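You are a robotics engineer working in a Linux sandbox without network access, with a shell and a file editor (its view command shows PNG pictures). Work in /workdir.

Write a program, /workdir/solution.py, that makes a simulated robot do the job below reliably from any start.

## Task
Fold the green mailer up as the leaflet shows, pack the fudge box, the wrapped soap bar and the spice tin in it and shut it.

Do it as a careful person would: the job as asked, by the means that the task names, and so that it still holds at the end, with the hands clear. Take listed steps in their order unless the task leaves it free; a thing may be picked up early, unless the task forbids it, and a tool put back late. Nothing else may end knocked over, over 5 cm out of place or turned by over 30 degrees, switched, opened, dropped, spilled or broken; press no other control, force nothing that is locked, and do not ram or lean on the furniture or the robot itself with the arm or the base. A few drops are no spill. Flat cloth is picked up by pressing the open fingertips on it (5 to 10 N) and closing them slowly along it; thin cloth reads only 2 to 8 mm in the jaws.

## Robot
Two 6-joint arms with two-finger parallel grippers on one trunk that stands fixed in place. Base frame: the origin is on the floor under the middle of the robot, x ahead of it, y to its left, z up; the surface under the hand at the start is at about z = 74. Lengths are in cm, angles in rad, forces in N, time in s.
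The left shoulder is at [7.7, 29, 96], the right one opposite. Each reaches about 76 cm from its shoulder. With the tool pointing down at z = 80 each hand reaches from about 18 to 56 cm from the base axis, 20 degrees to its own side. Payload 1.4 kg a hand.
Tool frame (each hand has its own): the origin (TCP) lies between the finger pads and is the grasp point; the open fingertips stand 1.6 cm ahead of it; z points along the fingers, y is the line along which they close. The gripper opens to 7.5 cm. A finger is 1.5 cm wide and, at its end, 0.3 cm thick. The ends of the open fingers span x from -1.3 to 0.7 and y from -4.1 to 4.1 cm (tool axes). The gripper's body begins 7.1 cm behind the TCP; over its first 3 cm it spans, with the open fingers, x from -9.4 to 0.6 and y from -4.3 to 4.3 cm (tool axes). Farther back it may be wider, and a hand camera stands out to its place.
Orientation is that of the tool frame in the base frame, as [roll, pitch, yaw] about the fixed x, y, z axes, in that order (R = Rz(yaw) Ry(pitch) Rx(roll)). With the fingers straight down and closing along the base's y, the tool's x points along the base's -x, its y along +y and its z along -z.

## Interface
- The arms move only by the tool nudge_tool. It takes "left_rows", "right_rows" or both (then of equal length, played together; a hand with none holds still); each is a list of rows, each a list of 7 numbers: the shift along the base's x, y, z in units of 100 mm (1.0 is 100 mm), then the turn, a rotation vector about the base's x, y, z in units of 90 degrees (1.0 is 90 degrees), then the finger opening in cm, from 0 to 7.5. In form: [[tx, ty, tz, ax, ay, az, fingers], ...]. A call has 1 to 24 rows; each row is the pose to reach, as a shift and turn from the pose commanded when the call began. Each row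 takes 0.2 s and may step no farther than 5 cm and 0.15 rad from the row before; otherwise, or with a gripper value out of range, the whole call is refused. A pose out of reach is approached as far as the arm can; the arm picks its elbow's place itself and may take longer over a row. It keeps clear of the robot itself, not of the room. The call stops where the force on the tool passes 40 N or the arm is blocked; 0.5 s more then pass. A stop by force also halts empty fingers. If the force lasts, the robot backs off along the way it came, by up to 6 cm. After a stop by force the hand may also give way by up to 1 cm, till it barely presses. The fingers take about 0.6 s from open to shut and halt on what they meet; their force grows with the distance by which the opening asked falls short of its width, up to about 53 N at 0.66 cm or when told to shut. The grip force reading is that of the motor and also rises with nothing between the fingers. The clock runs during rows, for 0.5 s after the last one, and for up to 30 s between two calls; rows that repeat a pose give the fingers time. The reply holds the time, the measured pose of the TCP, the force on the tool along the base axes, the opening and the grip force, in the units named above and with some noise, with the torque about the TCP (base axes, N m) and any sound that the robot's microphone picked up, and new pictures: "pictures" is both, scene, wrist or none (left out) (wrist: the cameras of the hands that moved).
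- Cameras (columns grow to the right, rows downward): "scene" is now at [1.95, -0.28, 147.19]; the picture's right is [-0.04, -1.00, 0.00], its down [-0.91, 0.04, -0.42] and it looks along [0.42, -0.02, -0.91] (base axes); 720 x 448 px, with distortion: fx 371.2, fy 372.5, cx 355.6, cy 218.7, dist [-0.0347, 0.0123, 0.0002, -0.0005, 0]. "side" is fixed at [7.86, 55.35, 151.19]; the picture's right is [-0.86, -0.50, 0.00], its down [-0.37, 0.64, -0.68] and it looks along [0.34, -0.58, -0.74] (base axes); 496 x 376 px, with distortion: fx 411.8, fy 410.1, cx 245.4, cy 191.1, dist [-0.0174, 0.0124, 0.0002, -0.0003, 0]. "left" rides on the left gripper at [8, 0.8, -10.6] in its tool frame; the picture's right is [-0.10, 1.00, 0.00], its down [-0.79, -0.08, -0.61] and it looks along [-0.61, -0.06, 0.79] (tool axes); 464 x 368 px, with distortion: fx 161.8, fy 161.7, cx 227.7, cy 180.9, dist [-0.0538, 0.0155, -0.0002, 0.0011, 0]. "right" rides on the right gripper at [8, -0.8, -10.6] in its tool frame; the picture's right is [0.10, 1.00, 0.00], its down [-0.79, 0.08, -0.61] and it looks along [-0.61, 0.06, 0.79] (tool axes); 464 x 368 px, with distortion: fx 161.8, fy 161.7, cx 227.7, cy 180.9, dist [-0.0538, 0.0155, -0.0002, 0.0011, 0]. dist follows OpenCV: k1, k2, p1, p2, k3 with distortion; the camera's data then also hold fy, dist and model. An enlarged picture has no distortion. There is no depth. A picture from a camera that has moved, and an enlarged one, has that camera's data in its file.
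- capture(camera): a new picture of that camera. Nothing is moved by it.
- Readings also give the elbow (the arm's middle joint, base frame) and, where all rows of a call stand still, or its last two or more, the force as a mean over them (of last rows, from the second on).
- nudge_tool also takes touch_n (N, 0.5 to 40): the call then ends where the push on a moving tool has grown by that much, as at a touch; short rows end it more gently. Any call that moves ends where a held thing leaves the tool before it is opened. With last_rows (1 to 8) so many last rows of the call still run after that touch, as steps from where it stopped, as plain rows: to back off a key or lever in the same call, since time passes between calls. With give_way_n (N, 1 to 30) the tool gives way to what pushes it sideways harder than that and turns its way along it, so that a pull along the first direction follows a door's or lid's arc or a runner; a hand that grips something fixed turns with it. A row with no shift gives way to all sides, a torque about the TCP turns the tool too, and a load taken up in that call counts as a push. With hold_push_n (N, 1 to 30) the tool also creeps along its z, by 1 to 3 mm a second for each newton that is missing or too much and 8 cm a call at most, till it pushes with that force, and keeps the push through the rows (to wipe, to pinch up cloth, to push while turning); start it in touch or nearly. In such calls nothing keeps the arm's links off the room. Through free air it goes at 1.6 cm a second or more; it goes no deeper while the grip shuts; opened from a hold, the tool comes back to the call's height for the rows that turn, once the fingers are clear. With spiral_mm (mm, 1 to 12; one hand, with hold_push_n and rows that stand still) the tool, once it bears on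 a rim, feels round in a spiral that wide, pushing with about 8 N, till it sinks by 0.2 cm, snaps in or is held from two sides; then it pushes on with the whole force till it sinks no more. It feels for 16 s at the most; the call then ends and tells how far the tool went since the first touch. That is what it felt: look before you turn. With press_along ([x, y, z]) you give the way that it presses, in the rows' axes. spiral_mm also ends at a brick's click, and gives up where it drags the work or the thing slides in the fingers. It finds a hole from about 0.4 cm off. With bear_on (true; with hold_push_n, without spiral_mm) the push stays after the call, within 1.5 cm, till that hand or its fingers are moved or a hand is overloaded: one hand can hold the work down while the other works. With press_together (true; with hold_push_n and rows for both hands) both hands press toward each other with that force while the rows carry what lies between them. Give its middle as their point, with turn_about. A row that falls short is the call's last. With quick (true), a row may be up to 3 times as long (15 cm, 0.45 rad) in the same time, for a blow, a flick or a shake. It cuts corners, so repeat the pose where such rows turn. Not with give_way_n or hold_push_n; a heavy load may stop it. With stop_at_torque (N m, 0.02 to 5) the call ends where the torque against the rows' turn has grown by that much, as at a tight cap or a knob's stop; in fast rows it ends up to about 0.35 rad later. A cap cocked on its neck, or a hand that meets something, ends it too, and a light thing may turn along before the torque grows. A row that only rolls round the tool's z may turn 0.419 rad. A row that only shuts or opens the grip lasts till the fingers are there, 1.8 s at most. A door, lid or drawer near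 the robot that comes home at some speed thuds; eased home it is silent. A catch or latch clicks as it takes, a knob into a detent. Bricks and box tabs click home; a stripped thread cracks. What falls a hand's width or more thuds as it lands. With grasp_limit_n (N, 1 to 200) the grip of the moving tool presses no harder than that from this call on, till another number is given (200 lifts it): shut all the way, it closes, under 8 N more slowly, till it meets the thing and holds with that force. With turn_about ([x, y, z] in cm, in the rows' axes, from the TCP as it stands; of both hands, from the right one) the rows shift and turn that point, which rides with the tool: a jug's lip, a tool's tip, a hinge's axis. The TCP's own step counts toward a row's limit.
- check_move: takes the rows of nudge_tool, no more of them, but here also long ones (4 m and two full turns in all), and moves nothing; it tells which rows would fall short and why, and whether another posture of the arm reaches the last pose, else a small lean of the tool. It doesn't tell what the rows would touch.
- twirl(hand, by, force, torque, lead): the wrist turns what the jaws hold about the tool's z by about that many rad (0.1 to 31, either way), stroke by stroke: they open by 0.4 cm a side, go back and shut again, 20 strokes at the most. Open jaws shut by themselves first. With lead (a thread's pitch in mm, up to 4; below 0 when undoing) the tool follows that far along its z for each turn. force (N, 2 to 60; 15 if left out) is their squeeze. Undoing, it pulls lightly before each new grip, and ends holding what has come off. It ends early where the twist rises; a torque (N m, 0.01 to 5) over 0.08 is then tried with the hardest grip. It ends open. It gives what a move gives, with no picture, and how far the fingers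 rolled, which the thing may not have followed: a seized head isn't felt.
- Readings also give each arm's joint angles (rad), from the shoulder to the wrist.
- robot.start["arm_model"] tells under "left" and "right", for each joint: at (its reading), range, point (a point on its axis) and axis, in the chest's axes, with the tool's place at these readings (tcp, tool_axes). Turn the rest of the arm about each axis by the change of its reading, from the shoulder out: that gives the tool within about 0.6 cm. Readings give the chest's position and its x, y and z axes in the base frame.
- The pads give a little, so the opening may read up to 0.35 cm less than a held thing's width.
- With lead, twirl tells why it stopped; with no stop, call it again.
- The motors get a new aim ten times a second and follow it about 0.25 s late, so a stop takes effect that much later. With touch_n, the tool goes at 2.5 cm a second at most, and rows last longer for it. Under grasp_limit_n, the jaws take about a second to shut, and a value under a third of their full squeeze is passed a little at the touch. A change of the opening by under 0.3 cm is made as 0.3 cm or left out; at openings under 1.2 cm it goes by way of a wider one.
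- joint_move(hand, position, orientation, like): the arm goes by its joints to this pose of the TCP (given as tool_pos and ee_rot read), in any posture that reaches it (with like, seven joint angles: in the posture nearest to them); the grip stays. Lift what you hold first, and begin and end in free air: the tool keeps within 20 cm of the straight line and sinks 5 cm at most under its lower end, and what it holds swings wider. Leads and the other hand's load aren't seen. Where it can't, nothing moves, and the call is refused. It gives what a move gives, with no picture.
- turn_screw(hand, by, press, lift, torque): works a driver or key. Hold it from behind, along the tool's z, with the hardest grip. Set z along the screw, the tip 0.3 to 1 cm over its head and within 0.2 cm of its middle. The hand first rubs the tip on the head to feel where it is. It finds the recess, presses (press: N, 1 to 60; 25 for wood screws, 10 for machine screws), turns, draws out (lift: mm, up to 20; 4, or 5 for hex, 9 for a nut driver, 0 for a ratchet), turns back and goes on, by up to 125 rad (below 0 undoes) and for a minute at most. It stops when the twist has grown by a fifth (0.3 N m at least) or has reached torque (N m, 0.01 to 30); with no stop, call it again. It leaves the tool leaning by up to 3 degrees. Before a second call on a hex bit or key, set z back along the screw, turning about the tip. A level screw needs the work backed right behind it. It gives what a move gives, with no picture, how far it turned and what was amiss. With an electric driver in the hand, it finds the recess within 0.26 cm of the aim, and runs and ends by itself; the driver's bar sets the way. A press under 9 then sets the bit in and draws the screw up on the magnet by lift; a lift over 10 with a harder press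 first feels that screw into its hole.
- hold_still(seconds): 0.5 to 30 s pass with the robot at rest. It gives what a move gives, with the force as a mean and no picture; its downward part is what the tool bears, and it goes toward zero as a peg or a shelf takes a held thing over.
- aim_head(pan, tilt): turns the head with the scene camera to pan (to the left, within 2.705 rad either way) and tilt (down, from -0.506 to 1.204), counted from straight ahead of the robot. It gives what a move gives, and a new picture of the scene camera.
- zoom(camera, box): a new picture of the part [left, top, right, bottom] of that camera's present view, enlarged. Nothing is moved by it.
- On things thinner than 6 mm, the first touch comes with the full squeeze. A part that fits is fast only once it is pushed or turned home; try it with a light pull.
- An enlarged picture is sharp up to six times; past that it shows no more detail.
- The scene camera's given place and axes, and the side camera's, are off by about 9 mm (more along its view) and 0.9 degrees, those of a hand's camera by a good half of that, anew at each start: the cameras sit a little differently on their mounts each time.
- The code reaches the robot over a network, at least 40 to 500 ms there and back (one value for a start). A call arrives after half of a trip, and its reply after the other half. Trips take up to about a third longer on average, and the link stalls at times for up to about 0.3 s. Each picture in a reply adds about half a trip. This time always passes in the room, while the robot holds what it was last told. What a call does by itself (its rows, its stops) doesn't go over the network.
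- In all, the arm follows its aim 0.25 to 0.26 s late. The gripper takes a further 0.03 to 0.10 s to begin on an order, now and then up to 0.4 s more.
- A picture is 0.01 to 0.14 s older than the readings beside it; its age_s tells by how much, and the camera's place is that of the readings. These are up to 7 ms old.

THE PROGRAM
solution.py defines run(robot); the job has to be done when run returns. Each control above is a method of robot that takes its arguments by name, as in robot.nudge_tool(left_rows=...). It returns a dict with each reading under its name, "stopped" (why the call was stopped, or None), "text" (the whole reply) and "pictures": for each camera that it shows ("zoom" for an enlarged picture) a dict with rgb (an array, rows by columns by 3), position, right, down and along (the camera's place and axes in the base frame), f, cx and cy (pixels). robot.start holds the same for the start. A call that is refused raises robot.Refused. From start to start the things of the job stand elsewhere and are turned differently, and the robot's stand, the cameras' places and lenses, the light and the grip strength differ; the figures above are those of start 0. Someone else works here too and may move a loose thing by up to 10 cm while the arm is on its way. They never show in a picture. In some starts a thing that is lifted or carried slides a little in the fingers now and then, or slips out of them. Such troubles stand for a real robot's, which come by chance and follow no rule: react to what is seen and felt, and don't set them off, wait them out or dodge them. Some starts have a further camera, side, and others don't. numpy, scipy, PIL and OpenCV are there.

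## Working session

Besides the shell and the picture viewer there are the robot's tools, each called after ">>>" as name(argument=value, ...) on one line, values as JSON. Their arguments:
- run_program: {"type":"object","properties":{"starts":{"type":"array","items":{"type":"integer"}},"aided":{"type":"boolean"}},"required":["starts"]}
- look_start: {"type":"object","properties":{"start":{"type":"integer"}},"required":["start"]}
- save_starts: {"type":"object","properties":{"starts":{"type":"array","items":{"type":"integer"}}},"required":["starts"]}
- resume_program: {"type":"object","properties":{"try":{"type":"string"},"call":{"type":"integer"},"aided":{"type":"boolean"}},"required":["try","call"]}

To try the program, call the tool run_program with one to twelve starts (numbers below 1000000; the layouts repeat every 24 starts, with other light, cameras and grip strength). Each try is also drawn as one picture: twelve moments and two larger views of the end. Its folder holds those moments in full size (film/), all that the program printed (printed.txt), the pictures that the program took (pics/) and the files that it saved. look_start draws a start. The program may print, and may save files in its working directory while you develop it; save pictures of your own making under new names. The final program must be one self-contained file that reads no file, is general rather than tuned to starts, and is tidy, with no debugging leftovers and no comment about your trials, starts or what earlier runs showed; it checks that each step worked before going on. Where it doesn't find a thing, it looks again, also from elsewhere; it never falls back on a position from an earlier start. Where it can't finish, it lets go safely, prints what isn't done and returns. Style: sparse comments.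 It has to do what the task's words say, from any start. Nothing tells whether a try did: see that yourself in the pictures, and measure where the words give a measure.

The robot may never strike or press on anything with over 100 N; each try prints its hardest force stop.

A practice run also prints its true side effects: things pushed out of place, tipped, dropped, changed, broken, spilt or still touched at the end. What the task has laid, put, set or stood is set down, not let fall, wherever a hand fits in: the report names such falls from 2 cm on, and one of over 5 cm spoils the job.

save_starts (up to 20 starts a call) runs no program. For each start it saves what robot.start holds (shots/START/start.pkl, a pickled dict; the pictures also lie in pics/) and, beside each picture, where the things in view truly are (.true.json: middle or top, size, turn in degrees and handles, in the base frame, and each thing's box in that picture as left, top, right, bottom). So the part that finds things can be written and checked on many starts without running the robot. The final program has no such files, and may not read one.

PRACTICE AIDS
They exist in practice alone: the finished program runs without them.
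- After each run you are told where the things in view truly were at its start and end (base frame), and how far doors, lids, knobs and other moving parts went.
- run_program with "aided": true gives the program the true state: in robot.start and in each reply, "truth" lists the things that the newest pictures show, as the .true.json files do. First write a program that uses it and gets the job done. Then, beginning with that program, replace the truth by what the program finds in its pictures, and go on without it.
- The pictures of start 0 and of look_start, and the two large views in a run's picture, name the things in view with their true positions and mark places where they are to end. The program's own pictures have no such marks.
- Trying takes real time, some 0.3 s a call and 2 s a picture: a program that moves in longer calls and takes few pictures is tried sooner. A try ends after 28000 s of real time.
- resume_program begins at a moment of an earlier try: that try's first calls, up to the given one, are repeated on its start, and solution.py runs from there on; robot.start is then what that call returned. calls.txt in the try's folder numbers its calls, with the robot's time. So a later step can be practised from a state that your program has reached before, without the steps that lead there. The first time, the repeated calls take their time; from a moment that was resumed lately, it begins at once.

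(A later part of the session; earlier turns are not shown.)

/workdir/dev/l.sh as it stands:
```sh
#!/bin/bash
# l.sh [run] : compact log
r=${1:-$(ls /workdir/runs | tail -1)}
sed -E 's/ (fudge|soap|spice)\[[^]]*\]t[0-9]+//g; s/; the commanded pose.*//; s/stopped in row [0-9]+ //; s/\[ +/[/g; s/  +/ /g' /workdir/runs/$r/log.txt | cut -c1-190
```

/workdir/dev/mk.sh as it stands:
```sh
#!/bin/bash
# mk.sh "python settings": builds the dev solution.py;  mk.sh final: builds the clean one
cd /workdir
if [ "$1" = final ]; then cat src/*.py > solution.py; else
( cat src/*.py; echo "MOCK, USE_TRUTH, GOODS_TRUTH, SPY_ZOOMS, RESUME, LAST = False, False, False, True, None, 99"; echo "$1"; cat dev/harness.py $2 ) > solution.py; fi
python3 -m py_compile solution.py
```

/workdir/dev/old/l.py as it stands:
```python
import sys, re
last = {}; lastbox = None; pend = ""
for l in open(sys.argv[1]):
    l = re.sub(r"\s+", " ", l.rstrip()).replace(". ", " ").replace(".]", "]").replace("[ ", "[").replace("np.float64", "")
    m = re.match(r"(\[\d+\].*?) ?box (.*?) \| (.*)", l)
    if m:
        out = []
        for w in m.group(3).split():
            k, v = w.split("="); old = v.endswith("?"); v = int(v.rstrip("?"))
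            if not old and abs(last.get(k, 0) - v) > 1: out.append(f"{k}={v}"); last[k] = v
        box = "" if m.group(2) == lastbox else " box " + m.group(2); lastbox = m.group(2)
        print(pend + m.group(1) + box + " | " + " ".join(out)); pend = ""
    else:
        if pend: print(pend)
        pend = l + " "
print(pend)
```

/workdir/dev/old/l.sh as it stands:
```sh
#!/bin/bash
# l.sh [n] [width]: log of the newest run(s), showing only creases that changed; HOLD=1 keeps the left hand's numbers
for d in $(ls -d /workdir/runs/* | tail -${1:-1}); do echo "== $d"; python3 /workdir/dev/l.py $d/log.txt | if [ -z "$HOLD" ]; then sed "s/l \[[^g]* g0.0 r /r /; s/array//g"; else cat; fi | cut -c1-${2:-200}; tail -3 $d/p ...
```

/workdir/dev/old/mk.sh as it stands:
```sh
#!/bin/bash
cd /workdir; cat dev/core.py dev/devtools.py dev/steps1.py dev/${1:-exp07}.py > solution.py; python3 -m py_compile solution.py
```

```bash
cat /tmp/bash_jobs.1000/3120aae10848/stdout
```

```text
100 of 453 median err [0.5 0.4 1.6] time 2.0302078028918316 support [26.6 43.7 65.1 91.7]
97 of 453 median err [0.5 0.4 1.6] time 2.018954011280355 support [26.6 42.7 65.8 91.8]
< 0867 602 lower_lid pose[-3.2  0.1  0.2] lid:-15/2 flap:51/68
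> 0867 602 lower_lid pose[-3.1  0.1  0.2] lid:-14/2 flap:88/68
< 0897 638 tuck_flap pose[  -3.    -0.3 -177.1] lid:5/-6 flap:83/96 LW:61/78 RW:77/86
< 0897 658 tuck_flap pose[1.5 0.7 1.6] base:0/-6 lid:65/-7 flap:10/82 LW:106/66 RW:55/85
< 0897 675 tuck_flap pose[ 2.8 -0.9  3.6] base:0/-7 lid:58/-6 flap:5/83 LW:100/67
< 0907 609 tuck_lid LW:70/89 RW:68/89
> 0897 638 tuck_flap pose[  -3.    -0.2 -176.8] lid:5/-6 flap:85/96 LW:40/78
> 0897 658 tuck_flap pose[1.5 0.7 1.6] base:0/-6 lid:65/-7 flap:6/82 LW:104/66 RW:55/85
> 0897 675 tuck_flap pose[ 2.8 -1.   3.7] base:0/-7 lid:57/-6 flap:6/83 LW:101/67
> 0907 609 tuck_lid LW:76/89 RW:68/89
< 09122 177 raise_back pose[-0.6 -1.9 20.5] LO:32/-3 LFE:7/-30 RO:56/-3
> 09122 177 raise_back pose[-0.6 -1.6 20.1] LO:33/-3 LFE:6/-30 RO:53/-3
< 09122 259 fold_back pose[-9.4 -9.9 47.1] front:65/92 LFE:119/-31 RO:91/-3 RBE:95/0 RW:99/16
< 09122 275 fold_back pose[ -8.5 -14.3  65.7] base:14/0 front:57/92 RO:94/-2 RFE:-10/-39 RBE:106/0 RW:51/16
< 09122 292 fold_back pose[ -8.2 -10.9  57.7] front:65/92 back:26/37 RO:91/-2 RBE:88/0 RW:41/16
< 09122 310 fold_back pose[ -9.2 -11.8  60.7] base:6/0 front:62/92 back:29/37 RO:92/-2 RBE:101/0 RW:48/16
< 0913 169 fold_front front:51/87 LFE:-22/-36 RFE:-0/-36
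> 09122 259 fold_back pose[ -9.3 -10.   47.2] front:71/92 RO:91/-3 RBE:95/0 RW:99/16
> 09122 275 fold_back pose[ -8.7 -14.1  65.4] base:8/0 front:63/92 RO:92/-2 RFE:-0/-39 RBE:105/0 RW:52/16
> 09122 292 fold_back pose[ -8.2 -10.9  57.8] front:66/92 back:26/37 RO:91/-2 RBE:88/0 RW:41/16
> 09122 310 fold_back pose[ -9.4 -11.9  61. ] front:68/92 back:24/37 RO:92/-2 RBE:100/0 RW:51/16
< 0913 407 roll_side RFE:65/89 RBE:92/83
< 0913 479 roll_side RFE:63/89
> 0913 479 roll_side RFE:98/89
> 0913 748 tuck_lid
< 09529 237 fold_ears RFE:85/95
< 09529 284 fold_ears front:65/71
< 09529 533 bend_flap flap:28/38
> 09529 379 roll_side RFE:81/90
> 09529 533 bend_flap flap:26/38
< 09530 236 fold_ears front:63/70
< 09929 557 tuck_lid lid:95/54 flap:84/29 LW:72/88 RW:79/88
> 09929 557 tuck_lid lid:94/54 flap:84/29 LW:72/88
< 10029 580 open_lid flap:68/77
< 10029 582 open_lid flap:68/77
> 10029 580 open_lid flap:67/77
> 10029 582 open_lid flap:67/77
> 10029 591 open_lid
< 10129 566 tuck_lid pose[  9.6 -14.1 169.6] base:0/-9 lid:76/-9 flap:88/103 LW:0/86
< 10229 534 bend_flap flap:36/60
> 10129 566 tuck_lid pose[  9.7 -13.7 169.6] base:0/-9 lid:75/-9 flap:88/103 LW:-23/86 RW:92/84
< 100 of 453 median err [0.5 0.4 1.6] time 2.0302078028918316 support [26.6 43.7 65.1 91.7]
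> 97 of 453 median err [0.5 0.4 1.6] time 2.018954011280355 support [26.6 42.7 65.8 91.8]
```

```bash
cd /workdir; dev/mk.sh "MOCK=True" && python3 dev/mock.py 1 4 2>&1 | tail -8; dev/mk.sh ""
```

```text
steps 1 2 3 4 5 6 7 8 9 11 13 14 15 16 18 19 20 21 t 836
   2 start_creases: left keepout 0.0
   2 start_creases: right keepout 0.0
   3 raise_back: arms gap -1.8
   7 fold_ears: arms gap -3.7
   13 roll_side: arms gap -2.3
   19 bend_wing: arms gap -2.8
   cpu 19
```

>>> run_program(starts=[28,1,14,19,6,17], aided=true)

```text
start 28: the program ran to its end; ended at 1139 s after 557 calls; force stops 0; side effects: none; picture: runs/103_start28/film.png
truly, at the start (base frame, cm): green mailer middle [38.9, 12.4, 74.1], turned -144.0 degrees; fudge box middle [33.1, -26.4, 75.0], turned -95.0 degrees; green mailer inside top [39.2, 12.1, 74.3], turned -144.0 degrees; wrapped soap bar middle [44.7, -24.8, 75.0], turned -65.0 degrees; spice tin middle [40.7, 34.1, 75.0], turned -75.0 degrees; green mailer front wall middle [33.8, 19.4, 74.1], turned to 0.0 degrees (shut 90.0, open 0.0); green mailer left front ear middle [43.5, 26.4, 74.1], turned to -0.0 degrees (shut 90.0, open 0.0); green mailer right front ear middle [24.2, 12.2, 74.1], turned to -0.0 degrees (shut 90.0, open 0.0); green mailer left outer wall middle [49.3, 20.1, 74.1], turned to -0.0 degrees (shut 90.0, open 0.0); green mailer right outer wall middle [28.5, 4.8, 74.1], turned to -0.0 degrees (shut 90.0, open 0.0); green mailer right lid wing middle [40.4, -8.0, 74.1], turned to 0.0 degrees (shut 90.0, open 0.0); green mailer right back ear middle [34.3, -1.6, 74.1], turned to 0.0 degrees (shut 90.0, open 0.0); green mailer back wall middle [44.1, 5.4, 74.1], turned to -0.0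 degrees (shut 90.0, open 0.0); green mailer left wall top middle [52.0, 22.1, 74.1], turned to 0.0 degrees (shut 90.0, open 0.0); green mailer right wall top middle [25.8, 2.8, 74.1], turned to 0.0 degrees (shut 90.0, open 0.0); green mailer right inner wall middle [23.1, 0.8, 74.1], turned to 0.0 degrees (shut 90.0, open 0.0)
truly, at the end (base frame, cm): green mailer middle [40.8, 3.5, 74.1], turned -91.0 degrees; fudge box middle [41.3, -1.8, 75.3], turned -179.0 degrees; green mailer inside top [41.2, 3.5, 74.3], turned -91.0 degrees; wrapped soap bar middle [41.0, 8.5, 75.3], turned 2.0 degrees; spice tin middle [41.0, 3.3, 75.3], turned -84.0 degrees; green mailer left wall top middle [40.9, 13.1, 80.3], turned to 81.3 degrees (shut 90.0, open 0.0); green mailer left front ear middle [37.7, 13.1, 77.1], turned to 89.5 degrees (shut 90.0, open 0.0); green mailer left outer wall middle [40.9, 13.4, 77.2], turned to 89.6 degrees (shut 90.0, open 0.0); green mailer left inner wall middle [40.9, 12.7, 77.4], turned to 98.0 degrees (shut 90.0, open 0.0); green mailer left lid wing middle [41.0, 12.3, 77.8], turned to 89.0 degrees (shut 90.0, open 0.0); green mailer left back ear middle [44.0, 13.0, 77.0], turned to 89.5 degrees (shut 90.0, open 0.0); green mailer right wall top middle [40.7, -6.0, 80.3], turned to 87.5 degrees (shut 90.0, open 0.0); green mailer right front ear middle [37.5, -5.9, 77.1], turned to 89.5 degrees (shut 90.0, open 0.0); napkin middle [62.2, -48.3, 76.7], its own corners [[66.1, -48.1, 74.6], [70.0, -54.4, 76.5], [53.7, -61.2, 74.6], [54.4, -36.4, 78.4]], 36% lying open; green mailer right outer wall middle [40.7, -6.3, 77.2], turned to 89.6 degrees (shut 90.0, open 0.0); green mailer right inner wall middle [40.7, -5.6, 77.3], turned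 to 91.8 degrees (shut 90.0, open 0.0)
truly, parts that move: green mailer front wall turns from 90 (shut) to 0 (open) degrees: 0 at the start, 0 to 160.1 on the way, 89.2 at the end; green mailer left front ear turns from 90 (shut) to 0 (open) degrees: -0 at the start, -73.6 to 172 on the way, 89.5 at the end; green mailer right front ear turns from 90 (shut) to 0 (open) degrees: -0 at the start, -73.6 to 172 on the way, 89.5 at the end; green mailer left outer wall turns from 90 (shut) to 0 (open) degrees: -0 at the start, -8.9 to 91.8 on the way, 89.6 at the end; green mailer right outer wall turns from 90 (shut) to 0 (open) degrees: -0 at the start, -10 to 97.9 on the way, 89.6 at the end; green mailer right lid wing turns from 90 (shut) to 0 (open) degrees: 0 at the start, -2.8 to 142.9 on the way, 89 at the end; green mailer right back ear turns from 90 (shut) to 0 (open) degrees: 0 at the start, -22.8 to 157.8 on the way, 89.5 at the end; green mailer back wall turns from 90 (shut) to 0 (open) degrees: -0 at the start, -0 to 147.4 on the way, 91.2 at the end
pack was stopped: stopped in row 22 (right hand): the held thing left the tool; the commanded pose is now the measured one
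pack was stopped: stopped in row 7 (left hand): the held thing left the tool; the commanded pose is now the measured one
pack was stopped: the good isn't gripped right
FINISHED
steps 1 2 3 4 5 6 7 8 9 11 12 13 14 14 15 16 16 16 18 19 20 21 t 1139

start 1: the program ran to its end; ended at 1011 s after 507 calls; force stops 0; side effects: none; picture: runs/103_start1/film.png
truly, at the start (base frame, cm): green mailer middle [29.1, 11.4, 74.1], turned -101.0 degrees; fudge box middle [27.1, -30.4, 75.0], turned -68.0 degrees; green mailer inside top [29.5, 11.4, 74.3], turned -101.0 degrees; wrapped soap bar middle [39.3, -24.2, 75.0], turned -113.0 degrees; spice tin middle [33.0, 37.0, 75.0], turned -90.0 degrees; green mailer right inner wall middle [25.4, -7.8, 74.1], turned to 0.0 degrees (shut 90.0, open 0.0); green mailer right wall top middle [26.0, -4.6, 74.1], turned to 0.0 degrees (shut 90.0, open 0.0); green mailer right back ear middle [35.3, -1.9, 74.1], turned to 0.0 degrees (shut 90.0, open 0.0); green mailer left outer wall middle [31.5, 24.1, 74.1], turned to -0.0 degrees (shut 90.0, open 0.0); green mailer right outer wall middle [26.7, -1.2, 74.1], turned to -0.0 degrees (shut 90.0, open 0.0); green mailer front wall middle [20.6, 13.0, 74.1], turned to 0.0 degrees (shut 90.0, open 0.0); green mailer left front ear middle [22.9, 24.8, 74.1], turned to -0.0 degrees (shut 90.0, open 0.0); green mailer left wall top middle [32.1, 27.4, 74.1], turned to 0.0 degrees (shut 90.0, open 0.0); green mailer back wall middle [37.6, 9.8, 74.1], turned to -0.0 degrees (shut 90.0, open 0.0); green mailer left back ear middle [39.7, 21.6, 74.1], turned to 0.0 degrees (shut 90.0, open 0.0); green mailer left inner wall middle [32.7, 30.7, 74.1], turned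 to 0.0 degrees (shut 90.0, open 0.0)
truly, at the end (base frame, cm): green mailer middle [37.8, -0.4, 74.1], turned -94.0 degrees; fudge box middle [37.9, -5.4, 75.3], turned -3.0 degrees; green mailer inside top [38.2, -0.4, 74.3], turned -94.0 degrees; wrapped soap bar middle [37.8, 4.8, 75.3], turned 176.0 degrees; spice tin middle [37.8, -0.3, 75.3], turned 154.0 degrees; green mailer right wall top middle [37.2, -9.9, 80.3], turned to 76.1 degrees (shut 90.0, open 0.0); green mailer right front ear middle [34.0, -9.7, 77.1], turned to 89.5 degrees (shut 90.0, open 0.0); green mailer right outer wall middle [37.2, -10.2, 77.2], turned to 89.7 degrees (shut 90.0, open 0.0); green mailer left wall top middle [38.4, 9.1, 80.3], turned to 82.0 degrees (shut 90.0, open 0.0); napkin middle [57.2, -48.3, 76.7], its own corners [[61.1, -48.1, 74.6], [65.0, -54.4, 76.5], [48.7, -61.2, 74.6], [49.4, -36.4, 78.4]], 36% lying open; green mailer right inner wall middle [37.2, -9.5, 77.4], turned to 103.0 degrees (shut 90.0, open 0.0); green mailer right lid wing middle [37.4, -9.1, 77.8], turned to 89.0 degrees (shut 90.0, open 0.0); green mailer left front ear middle [35.2, 9.3, 77.1], turned to 89.5 degrees (shut 90.0, open 0.0); linen basket middle [57.0, -50.5, 77.2], turned -90.0 degrees; green mailer right back ear middle [40.3, -10.1, 77.0], turned to 89.5 degrees (shut 90.0, open 0.0); green mailer left outer wall middle [38.4, 9.4, 77.2], turned to 89.6 degrees (shut 90.0, open 0.0)
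truly, parts that move: green mailer right inner wall turns from 90 (shut) to 0 (open) degrees: 0 at the start, 0 to 139.4 on the way, 103 at the end; green mailer right wall top turns from 90 (shut) to 0 (open) degrees: 0 at the start, -2 to 80.9 on the way, 76.1 at the end; green mailer right back ear turns from 90 (shut) to 0 (open) degrees: 0 at the start, -24.1 to 157.1 on the way, 89.5 at the end; green mailer left outer wall turns from 90 (shut) to 0 (open) degrees: -0 at the start, -6.7 to 91.7 on the way, 89.6 at the end; green mailer right outer wall turns from 90 (shut) to 0 (open) degrees: -0 at the start, -4.6 to 98.7 on the way, 89.7 at the end; green mailer front wall turns from 90 (shut) to 0 (open) degrees: 0 at the start, 0 to 161.1 on the way, 89.1 at the end; green mailer left front ear turns from 90 (shut) to 0 (open) degrees: -0 at the start, -77.8 to 172 on the way, 89.5 at the end; green mailer left wall top turns from 90 (shut) to 0 (open) degrees: 0 at the start, -1.9 to 83.6 on the way, 82 at the end
FINISHED
steps 1 2 3 4 5 6 7 8 9 11 12 13 14 15 16 18 19 20 21 t 1011

start 14: the program ran to its end; ended at 1044 s after 471 calls; force stops 0; side effects: none; picture: runs/103_start14/film.png
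truly, at the start (base frame, cm): green mailer middle [30.2, -6.8, 74.1], turned -120.0 degrees; fudge box middle [23.5, -33.7, 75.0], turned -92.0 degrees; green mailer inside top [30.5, -7.0, 74.3], turned -120.0 degrees; wrapped soap bar middle [36.7, -33.8, 75.0], turned -62.0 degrees; spice tin middle [33.6, 32.4, 75.0], turned -53.0 degrees; green mailer right back ear middle [31.6, -21.4, 74.1], turned to 0.0 degrees (shut 90.0, open 0.0); green mailer front wall middle [22.6, -2.5, 74.1], turned to 0.0 degrees (shut 90.0, open 0.0); green mailer left front ear middle [28.7, 7.9, 74.1], turned to -0.0 degrees (shut 90.0, open 0.0); green mailer right lid wing middle [39.8, -24.9, 74.1], turned to 0.0 degrees (shut 90.0, open 0.0); green mailer right outer wall middle [23.8, -18.0, 74.1], turned to -0.0 degrees (shut 90.0, open 0.0); green mailer right wall top middle [22.1, -20.9, 74.1], turned to 0.0 degrees (shut 90.0, open 0.0); green mailer left outer wall middle [36.6, 4.4, 74.1], turned to -0.0 degrees (shut 90.0, open 0.0); green mailer right inner wall middle [20.4, -23.8, 74.1], turned to 0.0 degrees (shut 90.0, open 0.0); green mailer back wall middle [37.7, -11.1, 74.1], turned to -0.0 degrees (shut 90.0, open 0.0); green mailer left wall top middle [38.2, 7.4, 74.1], turned to 0.0 degrees (shut 90.0, open 0.0); green mailer lid middle [45.1, -15.3, 74.1], turned to -0.0 degrees (shut 90.0, open 0.0)
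truly, at the end (base frame, cm): green mailer middle [40.4, 0.0, 74.1], turned -87.0 degrees; fudge box middle [40.7, -5.4, 75.3], turned 4.0 degrees; green mailer inside top [40.8, 0.0, 74.3], turned -87.0 degrees; wrapped soap bar middle [40.1, 4.9, 75.3], turned 6.0 degrees; spice tin middle [40.3, -0.2, 75.3], turned -150.0 degrees; green mailer left wall top middle [40.0, 9.5, 80.2], turned to 92.7 degrees (shut 90.0, open 0.0); green mailer right wall top middle [40.8, -9.5, 80.3], turned to 85.1 degrees (shut 90.0, open 0.0); green mailer left front ear middle [36.8, 9.4, 77.1], turned to 89.5 degrees (shut 90.0, open 0.0); green mailer right front ear middle [37.6, -9.6, 77.1], turned to 89.5 degrees (shut 90.0, open 0.0); green mailer left outer wall middle [39.9, 9.9, 77.2], turned to 89.6 degrees (shut 90.0, open 0.0); napkin middle [57.2, -53.3, 76.7], its own corners [[61.1, -53.1, 74.6], [65.0, -59.4, 76.5], [48.7, -66.2, 74.6], [49.4, -41.4, 78.4]], 36% lying open; green mailer right outer wall middle [40.8, -9.8, 77.2], turned to 89.6 degrees (shut 90.0, open 0.0); green mailer left inner wall middle [40.0, 9.1, 77.2], turned to 86.6 degrees (shut 90.0, open 0.0); green mailer left lid wing middle [40.1, 8.7, 77.8], turned to 89.0 degrees (shut 90.0, open 0.0); green mailer right inner wall middle [40.8, -9.1, 77.3], turned to 94.2 degrees (shut 90.0, open 0.0); green mailer right lid wing middle [40.9, -8.7, 77.8], turned to 89.0 degrees (shut 90.0, open 0.0)
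truly, parts that move: green mailer right back ear turns from 90 (shut) to 0 (open) degrees: 0 at the start, -20.3 to 155.8 on the way, 89.5 at the end; green mailer front wall turns from 90 (shut) to 0 (open) degrees: 0 at the start, 0 to 161.1 on the way, 89.3 at the end; green mailer left front ear turns from 90 (shut) to 0 (open) degrees: -0 at the start, -77.6 to 172 on the way, 89.5 at the end; green mailer right lid wing turns from 90 (shut) to 0 (open) degrees: 0 at the start, -0.1 to 140.8 on the way, 89 at the end; green mailer right outer wall turns from 90 (shut) to 0 (open) degrees: -0 at the start, -4.8 to 100.2 on the way, 89.6 at the end; green mailer right wall top turns from 90 (shut) to 0 (open) degrees: 0 at the start, -2.3 to 88.8 on the way, 85.1 at the end; green mailer left outer wall turns from 90 (shut) to 0 (open) degrees: -0 at the start, -7.1 to 91.4 on the way, 89.6 at the end; green mailer right inner wall turns from 90 (shut) to 0 (open) degrees: 0 at the start, 0 to 138.4 on the way, 94.2 at the end
FINISHED
steps 1 2 3 4 5 6 7 8 9 11 12 13 14 15 16 18 19 20 21 t 1044

start 19: the program ran to its end; ended at 905 s after 455 calls; force stops 0; side effects: none; picture: runs/103_start19/film.png
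truly, at the start (base frame, cm): green mailer middle [33.0, -4.0, 74.1], turned -139.0 degrees; fudge box middle [23.1, -40.1, 75.0], turned -81.0 degrees; green mailer inside top [33.3, -4.3, 74.3], turned -139.0 degrees; wrapped soap bar middle [40.0, -38.9, 75.0], turned -72.0 degrees; spice tin middle [32.2, 24.7, 75.0], turned -75.0 degrees; green mailer front wall middle [27.3, 2.6, 74.1], turned to 0.0 degrees (shut 90.0, open 0.0); green mailer right lid wing middle [36.1, -24.2, 74.1], turned to 0.0 degrees (shut 90.0, open 0.0); green mailer right back ear middle [29.6, -18.3, 74.1], turned to 0.0 degrees (shut 90.0, open 0.0); green mailer left front ear middle [36.4, 10.3, 74.1], turned to -0.0 degrees (shut 90.0, open 0.0); green mailer right front ear middle [18.3, -5.4, 74.1], turned to -0.0 degrees (shut 90.0, open 0.0); green mailer right wall top middle [20.7, -14.7, 74.1], turned to 0.0 degrees (shut 90.0, open 0.0); green mailer right outer wall middle [23.3, -12.4, 74.1], turned to -0.0 degrees (shut 90.0, open 0.0); green mailer right inner wall middle [18.2, -16.8, 74.1], turned to 0.0 degrees (shut 90.0, open 0.0); green mailer left outer wall middle [42.8, 4.5, 74.1], turned to -0.0 degrees (shut 90.0, open 0.0); green mailer lid middle [44.3, -17.0, 74.1], turned to -0.0 degrees (shut 90.0, open 0.0); green mailer back wall middle [38.7, -10.6, 74.1], turned to -0.0 degrees (shut 90.0, open 0.0)
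truly, at the end (base frame, cm): green mailer middle [42.1, -2.6, 74.1], turned -87.0 degrees; fudge box middle [23.1, -40.1, 75.0], turned -81.0 degrees; green mailer inside top [42.5, -2.6, 74.3], turned -87.0 degrees; wrapped soap bar middle [40.0, -38.9, 75.0], turned -72.0 degrees; spice tin middle [31.0, 24.9, 75.0], turned -78.0 degrees; green mailer right wall top middle [42.5, -12.1, 80.3], turned to 82.9 degrees (shut 90.0, open 0.0); green mailer right lid wing middle [48.5, -13.3, 85.8], turned to -1.3 degrees (shut 90.0, open 0.0); green mailer right front ear middle [39.3, -12.3, 77.1], turned to 89.5 degrees (shut 90.0, open 0.0); green mailer right outer wall middle [42.5, -12.5, 77.2], turned to 89.6 degrees (shut 90.0, open 0.0); green mailer right inner wall middle [42.5, -11.7, 77.3], turned to 96.4 degrees (shut 90.0, open 0.0); green mailer left lid wing middle [47.6, 8.6, 85.8], turned to -2.9 degrees (shut 90.0, open 0.0); green mailer right back ear middle [45.7, -12.0, 77.1], turned to 89.5 degrees (shut 90.0, open 0.0); green mailer left wall top middle [41.6, 6.9, 80.3], turned to 80.6 degrees (shut 90.0, open 0.0); green mailer left front ear middle [38.5, 6.8, 77.1], turned to 89.5 degrees (shut 90.0, open 0.0); napkin middle [57.2, -58.3, 76.7], its own corners [[61.1, -58.1, 74.6], [65.0, -64.4, 76.5], [48.7, -71.2, 74.6], [49.4, -46.4, 78.4]], 36% lying open; green mailer left outer wall middle [41.6, 7.2, 77.2], turned to 89.6 degrees (shut 90.0, open 0.0)
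truly, parts that move: green mailer front wall turns from 90 (shut) to 0 (open) degrees: 0 at the start, 0 to 155 on the way, 89.3 at the end; green mailer right lid wing turns from 90 (shut) to 0 (open) degrees: 0 at the start, -2.8 to 0.2 on the way, -1.3 at the end; green mailer right back ear turns from 90 (shut) to 0 (open) degrees: 0 at the start, -22.3 to 155 on the way, 89.5 at the end; green mailer left front ear turns from 90 (shut) to 0 (open) degrees: -0 at the start, -55 to 172 on the way, 89.5 at the end; green mailer right front ear turns from 90 (shut) to 0 (open) degrees: -0 at the start, -55 to 172 on the way, 89.5 at the end; green mailer right wall top turns from 90 (shut) to 0 (open) degrees: 0 at the start, -2.4 to 82.9 on the way, 82.9 at the end; green mailer right outer wall turns from 90 (shut) to 0 (open) degrees: -0 at the start, -2.6 to 102.5 on the way, 89.6 at the end; green mailer right inner wall turns from 90 (shut) to 0 (open) degrees: 0 at the start, 0 to 134.2 on the way, 96.4 at the end
pack was stopped: out of reach
pack was stopped: out of reach
pack was stopped: out of reach
pack was stopped: out of reach
pack was stopped: out of reach
pack was stopped: out of reach
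NOT FINISHED not all goods are packed
steps 1 2 3 4 5 6 7 8 9 11 12 13 14 14 14 14 14 14 t 904

start 6: the program ran to its end; ended at 945 s after 465 calls; force stops 0; side effects: none; picture: runs/103_start6/film.png
truly, at the start (base frame, cm): green mailer middle [27.9, -6.5, 74.1], turned -70.0 degrees; fudge box middle [28.9, -39.7, 75.0], turned -67.0 degrees; green mailer inside top [28.3, -6.4, 74.3], turned -70.0 degrees; wrapped soap bar middle [40.1, -34.1, 75.0], turned -69.0 degrees; spice tin middle [32.5, 27.0, 75.0], turned -100.0 degrees; green mailer left outer wall middle [23.5, 5.6, 74.1], turned to -0.0 degrees (shut 90.0, open 0.0); green mailer left back ear middle [31.8, 7.7, 74.1], turned to 0.0 degrees (shut 90.0, open 0.0); green mailer left wall top middle [22.3, 8.8, 74.1], turned to 0.0 degrees (shut 90.0, open 0.0); green mailer left inner wall middle [21.1, 11.9, 74.1], turned to 0.0 degrees (shut 90.0, open 0.0); green mailer left front ear middle [15.7, 1.8, 74.1], turned to -0.0 degrees (shut 90.0, open 0.0); green mailer back wall middle [36.1, -3.5, 74.1], turned to -0.0 degrees (shut 90.0, open 0.0); green mailer front wall middle [19.8, -9.5, 74.1], turned to 0.0 degrees (shut 90.0, open 0.0); green mailer left lid wing middle [40.4, 9.8, 74.1], turned to 0.0 degrees (shut 90.0, open 0.0); green mailer lid middle [44.1, -0.5, 74.1], turned to -0.0 degrees (shut 90.0, open 0.0); green mailer right inner wall middle [34.8, -24.9, 74.1], turned to 0.0 degrees (shut 90.0, open 0.0); green mailer right wall top middle [33.6, -21.8, 74.1], turned to 0.0 degrees (shut 90.0, open 0.0)
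truly, at the end (base frame, cm): green mailer middle [41.2, -0.6, 74.1], turned -93.0 degrees; fudge box middle [40.1, -6.2, 75.3], turned -4.0 degrees; green mailer inside top [41.6, -0.6, 74.3], turned -93.0 degrees; wrapped soap bar middle [41.7, 4.3, 75.3], turned 1.0 degrees; spice tin middle [40.9, -0.6, 75.3], turned 163.0 degrees; green mailer right wall top middle [40.7, -10.1, 80.3], turned to 85.3 degrees (shut 90.0, open 0.0); green mailer right front ear middle [37.5, -9.9, 77.1], turned to 89.5 degrees (shut 90.0, open 0.0); green mailer right outer wall middle [40.7, -10.4, 77.2], turned to 89.6 degrees (shut 90.0, open 0.0); green mailer left wall top middle [41.6, 8.9, 80.3], turned to 84.7 degrees (shut 90.0, open 0.0); green mailer right inner wall middle [40.7, -9.7, 77.3], turned to 94.0 degrees (shut 90.0, open 0.0); green mailer left front ear middle [38.4, 9.1, 77.1], turned to 89.5 degrees (shut 90.0, open 0.0); green mailer right lid wing middle [40.8, -9.3, 77.8], turned to 89.0 degrees (shut 90.0, open 0.0); green mailer left outer wall middle [41.6, 9.3, 77.2], turned to 89.6 degrees (shut 90.0, open 0.0); green mailer right back ear middle [43.8, -10.2, 77.0], turned to 89.5 degrees (shut 90.0, open 0.0); green mailer left inner wall middle [41.6, 8.6, 77.3], turned to 94.6 degrees (shut 90.0, open 0.0); green mailer left lid wing middle [41.6, 8.1, 77.8], turned to 89.0 degrees (shut 90.0, open 0.0)
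truly, parts that move: green mailer left outer wall turns from 90 (shut) to 0 (open) degrees: -0 at the start, -5.5 to 91.7 on the way, 89.6 at the end; green mailer left back ear turns from 90 (shut) to 0 (open) degrees: 0 at the start, -23 to 161 on the way, 89.5 at the end; green mailer left wall top turns from 90 (shut) to 0 (open) degrees: 0 at the start, -2.1 to 85.8 on the way, 84.7 at the end; green mailer left inner wall turns from 90 (shut) to 0 (open) degrees: 0 at the start, 0 to 132.8 on the way, 94.6 at the end; green mailer left front ear turns from 90 (shut) to 0 (open) degrees: -0 at the start, -77.4 to 172 on the way, 89.5 at the end; green mailer back wall turns from 90 (shut) to 0 (open) degrees: -0 at the start, -0 to 147.5 on the way, 91.1 at the end; green mailer front wall turns from 90 (shut) to 0 (open) degrees: 0 at the start, 0 to 161 on the way, 89.3 at the end; green mailer left lid wing turns from 90 (shut) to 0 (open) degrees: 0 at the start, -3.1 to 142.5 on the way, 89 at the end
FINISHED
steps 1 2 3 4 5 6 7 8 9 11 12 13 14 15 16 18 19 20 20 21 t 945

start 17: the program ran to its end; ended at 1373 s after 567 calls; force stops 0; side effects: none; picture: runs/103_start17/film.png
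truly, at the start (base frame, cm): green mailer middle [28.9, -4.9, 74.1], turned -82.0 degrees; fudge box middle [28.1, -41.3, 75.0], turned -92.0 degrees; green mailer inside top [29.2, -4.8, 74.3], turned -82.0 degrees; wrapped soap bar middle [37.6, -44.5, 75.0], turned -115.0 degrees; spice tin middle [32.3, 22.3, 75.0], turned -107.0 degrees; green mailer front wall middle [20.3, -6.1, 74.1], turned to 0.0 degrees (shut 90.0, open 0.0); green mailer left outer wall middle [27.0, 7.9, 74.1], turned to -0.0 degrees (shut 90.0, open 0.0); green mailer back wall middle [37.5, -3.6, 74.1], turned to -0.0 degrees (shut 90.0, open 0.0); green mailer left front ear middle [18.7, 5.8, 74.1], turned to -0.0 degrees (shut 90.0, open 0.0); green mailer left wall top middle [26.5, 11.3, 74.1], turned to 0.0 degrees (shut 90.0, open 0.0); green mailer left back ear middle [35.6, 8.2, 74.1], turned to 0.0 degrees (shut 90.0, open 0.0); green mailer right inner wall middle [31.6, -24.3, 74.1], turned to 0.0 degrees (shut 90.0, open 0.0); green mailer left inner wall middle [26.1, 14.5, 74.1], turned to 0.0 degrees (shut 90.0, open 0.0); green mailer right outer wall middle [30.7, -17.6, 74.1], turned to -0.0 degrees (shut 90.0, open 0.0); green mailer right front ear middle [22.1, -18.0, 74.1], turned to -0.0 degrees (shut 90.0, open 0.0); green mailer right back ear middle [39.0, -15.5, 74.1], turned to 0.0 degrees (shut 90.0, open 0.0)
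truly, at the end (base frame, cm): green mailer middle [51.2, 1.2, 74.1], turned -94.0 degrees; fudge box middle [52.5, -4.3, 75.3], turned -4.0 degrees; green mailer inside top [51.6, 1.2, 74.3], turned -94.0 degrees; wrapped soap bar middle [53.6, 6.1, 75.3], turned -4.0 degrees; spice tin middle [54.2, 0.5, 75.3], turned -148.0 degrees; green mailer left front ear middle [48.9, 11.0, 77.0], turned to 89.5 degrees (shut 90.0, open 0.0); green mailer left lid wing middle [52.7, 9.6, 83.7], turned to 97.1 degrees (shut 90.0, open 0.0); green mailer left wall top middle [52.0, 10.7, 80.3], turned to 78.8 degrees (shut 90.0, open 0.0); green mailer right lid wing middle [51.3, -7.4, 83.7], turned to 92.8 degrees (shut 90.0, open 0.0); green mailer right wall top middle [50.5, -8.3, 80.3], turned to 79.7 degrees (shut 90.0, open 0.0); green mailer right front ear middle [47.4, -8.0, 77.0], turned to 89.5 degrees (shut 90.0, open 0.0); green mailer left outer wall middle [52.0, 11.1, 77.2], turned to 89.6 degrees (shut 90.0, open 0.0); green mailer left inner wall middle [51.9, 10.3, 77.4], turned to 100.4 degrees (shut 90.0, open 0.0); napkin middle [57.2, -63.3, 76.7], its own corners [[61.1, -63.1, 74.6], [65.0, -69.4, 76.5], [48.7, -76.2, 74.6], [49.4, -51.4, 78.4]], 36% lying open; green mailer right outer wall middle [50.5, -8.6, 77.2], turned to 89.6 degrees (shut 90.0, open 0.0); green mailer right inner wall middle [50.5, -7.9, 77.4], turned to 99.5 degrees (shut 90.0, open 0.0)
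truly, parts that move: green mailer front wall turns from 90 (shut) to 0 (open) degrees: 0 at the start, 0 to 161 on the way, 90.6 at the end; green mailer left outer wall turns from 90 (shut) to 0 (open) degrees: -0 at the start, -6.8 to 92.2 on the way, 89.6 at the end; green mailer back wall turns from 90 (shut) to 0 (open) degrees: -0 at the start, -0 to 147.3 on the way, 89.3 at the end; green mailer left front ear turns from 90 (shut) to 0 (open) degrees: -0 at the start, -77.3 to 172 on the way, 89.5 at the end; green mailer left wall top turns from 90 (shut) to 0 (open) degrees: 0 at the start, -2.2 to 80.4 on the way, 78.8 at the end; green mailer left back ear turns from 90 (shut) to 0 (open) degrees: 0 at the start, -22.5 to 161 on the way, 89.5 at the end; green mailer right inner wall turns from 90 (shut) to 0 (open) degrees: 0 at the start, 0 to 134.7 on the way, 99.5 at the end; green mailer left inner wall turns from 90 (shut) to 0 (open) degrees: 0 at the start, 0 to 136 on the way, 100.4 at the end
NOT FINISHED the lid isn't open
steps 1 2 3 4 5 6 7 8 9 11 12 13 14 15 16 18 19 20 21 21 22 25 25 26 26 26 26 t 1372
```

```bash
cd /workdir; dev/l.sh 103_start17 | sed -n '/== 20/,/== 26/p' | sed -E 's/ rear\[.*//' | cut -c1-150 | head -120
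```

```text
== 20 bend_flap ('right',) call 437 t 1003
 [438] r[2.6 5.1 25.3] d[0.4 -0. -0.1] g7.5 | hinge[5.5 17.2]
 [439] r[2.9 5.7 20.2] d[0.1 0. -0. ] g7.5 | hinge[5.5 17.2]
 [440] r[2.6 5.6 20.2] d[0.4 -0.1 -0. ] g0.2 | box(42.4,-0.2,-1) lid=6 flap=5 hinge[6. 17.3]
 [441] r[2.6 7.6 17.3] d[0.4 -0.1 -0.4] g0.2 | base=10 lid=1 flap=92 hinge[10.4 16.9]
 [442] r[2.6 5.5 14.4] d[0.4 -0.1 -0.4] g6.1 | base=6 lid=-2 flap=108 hinge[9.7 17. ]
 [443] r[2.9 -1.7 20.2] d[0.1 -0. 0.1] g7.0 | base=0 lid=2 flap=55 hinge[7. 17.2]
LOOK[445] (42.5,-0.3,-1) s0.81 left right front=88 back=88 lid=4 flap=55 LW=69 RW=69
== 21 close_lid ('right',) call 445 t 1026
 [446] l[18.1 4.4 14.2] d[-0.1 0.1 0.5] g4.5 r[18.2 4.5 14.3] d[-0.2 0. 0.4] g4.5 | 
 [447] l[13.8 4.3 12.5] d[0.2 0.3 0.5] g4.5 r[13.8 4.6 12.7] d[0.2 -0. 0.3] g4.5 | 
 [448] l[13.9 4.3 12.9] d[0.1 0.3 0.1] g4.5 r[13.9 4.5 12.8] d[0.1 0. 0.2] g4.5 | 
 [449] l[14. 4.6 12.9] d[0. -0. 0.1] g4.5 r[13.9 4.5 13.1] d[0.1 0. -0.1] g4.5 | 
 [450] l[7. 4.8 12.5] d[-0.9 -0.4 0.5] g2.1 r[6.7 4.7 12.9] d[-0.6 -0.3 0.1] g2.1 | box(42.6,-0.5,0) LW=134 RW=144 hinge[5.6 17.2]
 [451] l[6.7 -0.2 9. ] d[-0.6 -0.1 0.7] g2.1 r[6.6 -0.2 9.2] d[-0.5 -0.1 0.6] g2.1 | box(42.1,-0.6,0) back=91 lid=51 LW=137 RW=147
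 [452] r[18.1 -0.5 10.8] d[-0.1 -0.3 0.1] g3.6 | RW=88 hinge[-3.3 13.3]
LOOK[453] (42.1,-0.7,1) s0.74 left right front=88 back=88 lid=53 flap=54 LW=88 RW=89 ERR LW:88/137
 [455] r[3.9 -3.9 17. ] d[0.2 0.3 0.1] g7.5 | hinge[-3. 13.2]
 [456] r[3.5 -3.2 13. ] d[-0.5 0.2 0.3] g7.5 | hinge[-3. 13.2]
 [457] r[3.4 -2.1 9.9] d[-0.4 1. -0.2] g5.5 | box(42.8,-0.6,3) lid=58 flap=84 hinge[-3.3 11.8]
 [458] l[18. -0.8 10.8] d[-0. -0. 0.2] g3.6 | box(43.2,-0.6,3) LW=88 hinge[-3. 11.7]
 [459] r[3.4 -2.2 8.8] d[-0.4 1.2 0.5] g5.2 | lid=68 flap=77 hinge[-3.7 10.1]
 [460] r[3.5 -2.8 7.3] d[-0.5 1.3 1.1] g4.9 | lid=79 flap=66 hinge[-4.2 8.1]
 [461] r[3.6 -3.3 6.3] d[-0.6 1.3 1.1] g4.6 | lid=85 flap=62 hinge[-4.3 7. ]
 [462] r[3.6 -3.3 6.4] d[-0.6 0.5 0.8] g4.9 | flap=52 hinge[-4.3 6.8]
 [463] r[3.5 -4.2 6.5] d[-0.5 -0.3 0.6] g7.5 | box(43.5,-0.6,5) hinge[-4.1 6.8]
 [464] r[3.6 -4.2 6.6] d[-0.6 -0.9 -0.4] g7.5 | flap=42 hinge[-4.1 6.7]
 [465] r[3.4 -4. 19.8] d[-0.4 -0.6 0.6] g7.5 | lid=55 hinge[-2.3 12.4]
LOOK[467] (43.5,-0.7,5) s0.67 left right front=88 back=88 lid=58 flap=43 LW=92 RW=87
 [468] r[16.1 0. 18.8] d[-0.1 -0. 0.2] g0.0 | hinge[-3.6 12.4]
SIDE lid 56/55 flap 43/43
 [470] | hinge[-3.6 12.4]
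== 21 close_lid ('right',) call 470 t 1095
== 22 open_lid () call 470 t 1095
 [471] l[18.1 -1.6 10.6] d[-0.1 0.3 0.5] g4.5 r[18. -1.5 10.8] d[-0. 0.2 0.4] g4.5 | 
 [472] l[14. 0.1 10.2] d[0. -0. -0.] g4.5 r[13.8 -0.5 10. ] d[0.2 0.6 0.1] g4.5 | 
 [473] r[14.1 0.4 10.2] d[-0.1 -0.3 -0.1] g4.5 | 
 [474] l[14. 0.1 10.1] d[-0. 0. 0.1] g4.5 r[14. 0. 9.9] d[-0. 0.1 0.3] g4.5 | 
 [475] l[6.6 0. 9.3] d[-0.5 -0.4 0.1] g2.1 r[6.7 -0.1 9.3] d[-0.6 -0.3 0.2] g2.1 | LW=143 RW=142
 [476] l[6.4 7.2 12.8] d[-0.3 0.1 0.1] g2.1 r[6.3 7.6 13.1] d[-0.2 -0.2 -0.2] g2.1 | box(44.8,-0.4,6) lid=-8 LW=151 RW=150
 [477] l[18. 5.2 14.5] d[-0. 0.1 -0.2] g3.6 r[18. 5.3 14.5] d[-0. -0. -0.3] g3.6 | box(44.7,-0.2,5) lid=8 LW=88 RW=88
LOOK[479] (44.9,-0.4,5) s0.80 left right front=88 back=88 lid=12 flap=41 LW=89 RW=88
== 25 bend_flap ('right',) call 479 t 1121
 [481] r[5.5 -6.1 10.3] d[-0.2 -0.1 0.2] g4.5 | hinge[4. 17.1]
 [482] r[3.6 -6. 3.7] d[-0.4 0.3 0.1] g4.5 | 
 [483] r[3.4 -5.8 3.7] d[-0.2 0.2 0.1] g0.2 | 
 [484] r[2.3 -8.4 3.8] d[-0.2 -0.3 0. ] g0.2 | box(42.7,0.0,0) base=-3
 [485] r[2.2 -8.9 3.8] d[-0.1 0.2 0. ] g0.2 | box(42.2,0.0,-1)
 [486] r[2.2 -8.9 3.8] d[-0.1 0.2 0. ] g0.2 | 
 [487] r[1.9 -8.8 3.8] d[0.2 0. -0. ] g3.1 | base=0
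 [488] r[4. -9.4 10.4] d[0.2 0. 0. ] g3.1 | hinge[1.1 17.1]
LOOK[491] (42.2,-0.0,-1) s0.83 left right front=88 back=88 lid=12 flap=42 LW=89 RW=88
 [493] r[3.4 3.3 20.1] d[-0.4 0.1 0.2] g7.5 | hinge[3.7 17.1]
 [494] r[3. 4.8 19.4] d[-0. -0.2 -0.4] g7.5 | hinge[3.7 17.1]
 [495] r[3.1 1.3 18.9] d[-0.1 0.1 0.1] g0.2 | lid=11 hinge[3.5 17. ]
 [496] r[3.1 7.5 16.8] d[-0.1 -0. -0. ] g0.2 | base=12 lid=-6 flap=100 hinge[10.4 16.5]
 [497] r[3.1 5.6 13.7] d[-0.1 -0.2 -0.1] g6.1 | base=26 lid=19 flap=110 hinge[9.7 16.5]
 [498] r[3.1 -1.8 20.1] d[-0.1 0.1 0.2] g7.0 | base=0 flap=57 hinge[2.3 16.7]
LOOK[500] (42.2,0.0,-1) s0.78 left right front=88 back=88 lid=19 flap=59 LW=89 RW=88
 [501] l[18.1 2.2 13.8] d[-0.1 0.2 0.3] g4.5 r[18. 2. 13.7] d[0. 0.3 0.4] g4.5 | 
 [502] l[14. 2.6 12.7] d[0. 0.3 -0.2] g4.5 r[13.8 2.5 12.6] d[0.2 0.4 -0.1] g4.5 | 
 [503] l[14. 3.2 12.4] d[0. -0.3 0.1] g4.5 r[13.9 3.2 12.5] d[0.1 -0.3 0.1] g4.5 | 
 [504] l[13.9 2.5 12.3] d[0.1 0.3 0.2] g4.5 r[14. 2.8 12.3] d[0. 0.1 0.2] g4.5 | 
 [505] l[6.6 2.8 11.9] d[-0.5 -0.1 0.5] g2.1 r[6.5 2.8 12.1] d[-0.4 -0.1 0.4] g2.1 | LW=141 RW=145 hinge[2.3 16.8]
 [506] l[6.6 -0.4 8.8] d[-0.5 0.1 1. ] g2.1 r[6.6 -0.3 8.8] d[-0.5 0. 0.9] g2.1 | box(41.8,0.0,0) lid=55
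 [507] r[17.9 -0.6 11.1] d[0.1 -0.3 -0.1] g3.6 | lid=51 RW=89 hinge[-3.5 12.9]
LOOK[508] (41.9,-0.2,0) s0.64 left right front=88 back=88 lid=55 flap=57 LW=88 RW=89 ERR LW:88/141
 [510] r[3.9 -3.6 16.9] d[0.2 0.1 -0.1] g7.5 | hinge[-3.2 12.9]
 [511] r[3.6 -3. 12.8] d[-0.6 0.1 0.3] g7.5 | hinge[-3.2 12.9]
 [512] r[3.3 -2.2 9.5] d[-0.3 1.2 0.1] g5.5 | box(42.7,-0.1,4) lid=63 flap=75 hinge[-3.5 11.1]
 [513] l[18.1 -0.5 10.7] d[-0.1 -0.3 0.2] g3.6 | box(43.1,0.0,5) LW=88 hinge[-3.1 11. ]
 [514] r[3.3 -2.1 8.6] d[-0.3 1.2 0.7] g5.1 | lid=71 flap=67 hinge[-3.6 9.6]
 [515] r[3.5 -2.7 7.3] d[-0.5 1.1 1.1] g4.8 | lid=79 flap=64 hinge[-3.9 8.1]
 [516] r[3.7 -3.2 6.2] d[-0.7 1.2 1.1] g4.5 | lid=85 flap=58 hinge[-4. 7.]
 [517] r[3.6 -3.2 6.4] d[-0.6 0.3 0.8] g4.8 | flap=54 hinge[-4. 6.9]
 [518] r[3.5 -4.1 6.5] d[-0.5 -0.4 0.6] g7.5 | hinge[-4. 6.8]
 [519] r[3.6 -4. 6.6] d[-0.6 -1.1 -0.4] g7.5 | flap=44 hinge[-4. 6.7]
 [520] r[3.3 -4. 20.3] d[-0.3 -0.6 0.1] g7.5 | lid=53 hinge[-1.9 12.7]
LOOK[522] (43.3,-0.1,5) s0.70 left right front=88 back=88 lid=56 flap=45 LW=92 RW=89
 [523] r[16. 0. 18.8] d[0. -0. 0.2] g0.0 | hinge[-3.3 12.7]
SIDE lid 54/53 flap 43/45
== 25 close_lid ('right',) call 525 t 1242
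== 26 open_lid () call 525 t 1242
```

```bash
cd /workdir && dev/l.sh 103_start19 | sed -n '/== 14/,$p' | head -14 | cut -c1-250; grep -m2 -A3 "out of reach" runs/103_start19/log.txt | cut -c1-300
```

```text
== 14 pack ('block', 5.4) call 395 t 797
GOODS 3 tin[30.6 24.8] s0.84 e0.1,0 block[23. -40.2] s0.75 e0.1,-1 block[39.9 -39.1] s0.74 e0.2,-2
 [399] r[35.6 -20.9 7.5] d[0.4 0.2 0.1] g7.5 | box(41.8,-2.6,3)
 >>[400] right hand out of reach, approached as far as the arm can: row 1 (row 1: the arm would meet the robot's body; short by 0.9 cm and 0.017 rad)
 [400] r[35.9 -20.9 6.5] d[0. 0. 0.] g7.5 | 
PRINT pack was stopped: out of reach
 [401] r[36. -20.6 6.5] d[-0.1 -0.3 -0.1] g7.5 | 
 [402] r[32.8 -21.4 13.8] d[-0.2 0.3 -0. ] g7.5 | 
LOOK[405] (41.8,-2.6,3) s0.79 left right front=88 back=88
 filling 0
== 14 pack ('block', 5.4) call 405 t 816
GOODS 3 tin[30.6 24.8] s0.84 e0.1,0 block[23. -40.2] s0.75 e0.1,-1 block[39.9 -39.1] s0.74 e0.2,-1
 [409] r[35.8 -21. 7.6] d[0.3 0.3 0.1] g7.5 | 
 >>[410] right hand out of reach, approached as far as the arm can: row 1 (row 1: the arm would meet the robot's body; short by 1.2 cm and 0.017 rad)
  >>[400] right hand out of reach, approached as far as the arm can: row 1 (row 1: the arm would meet the robot's body; short by 0.9 cm and 0.017 rad)
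 [400] r[ 35.9 -20.9   6.5] d[0. 0. 0.] g7.5 | 
PRINT pack was stopped: out of reach
 [401] r[ 36.  -20.6   6.5] d[-0.1 -0.3 -0.1] g7.5 | 
 [402] r[ 32.8 -21.4  13.8] d[-0.2  0.3 -0. ] g7.5 | 
LOOK[405] (41.8,-2.6,3) s0.79 left right front=88 back=88
```

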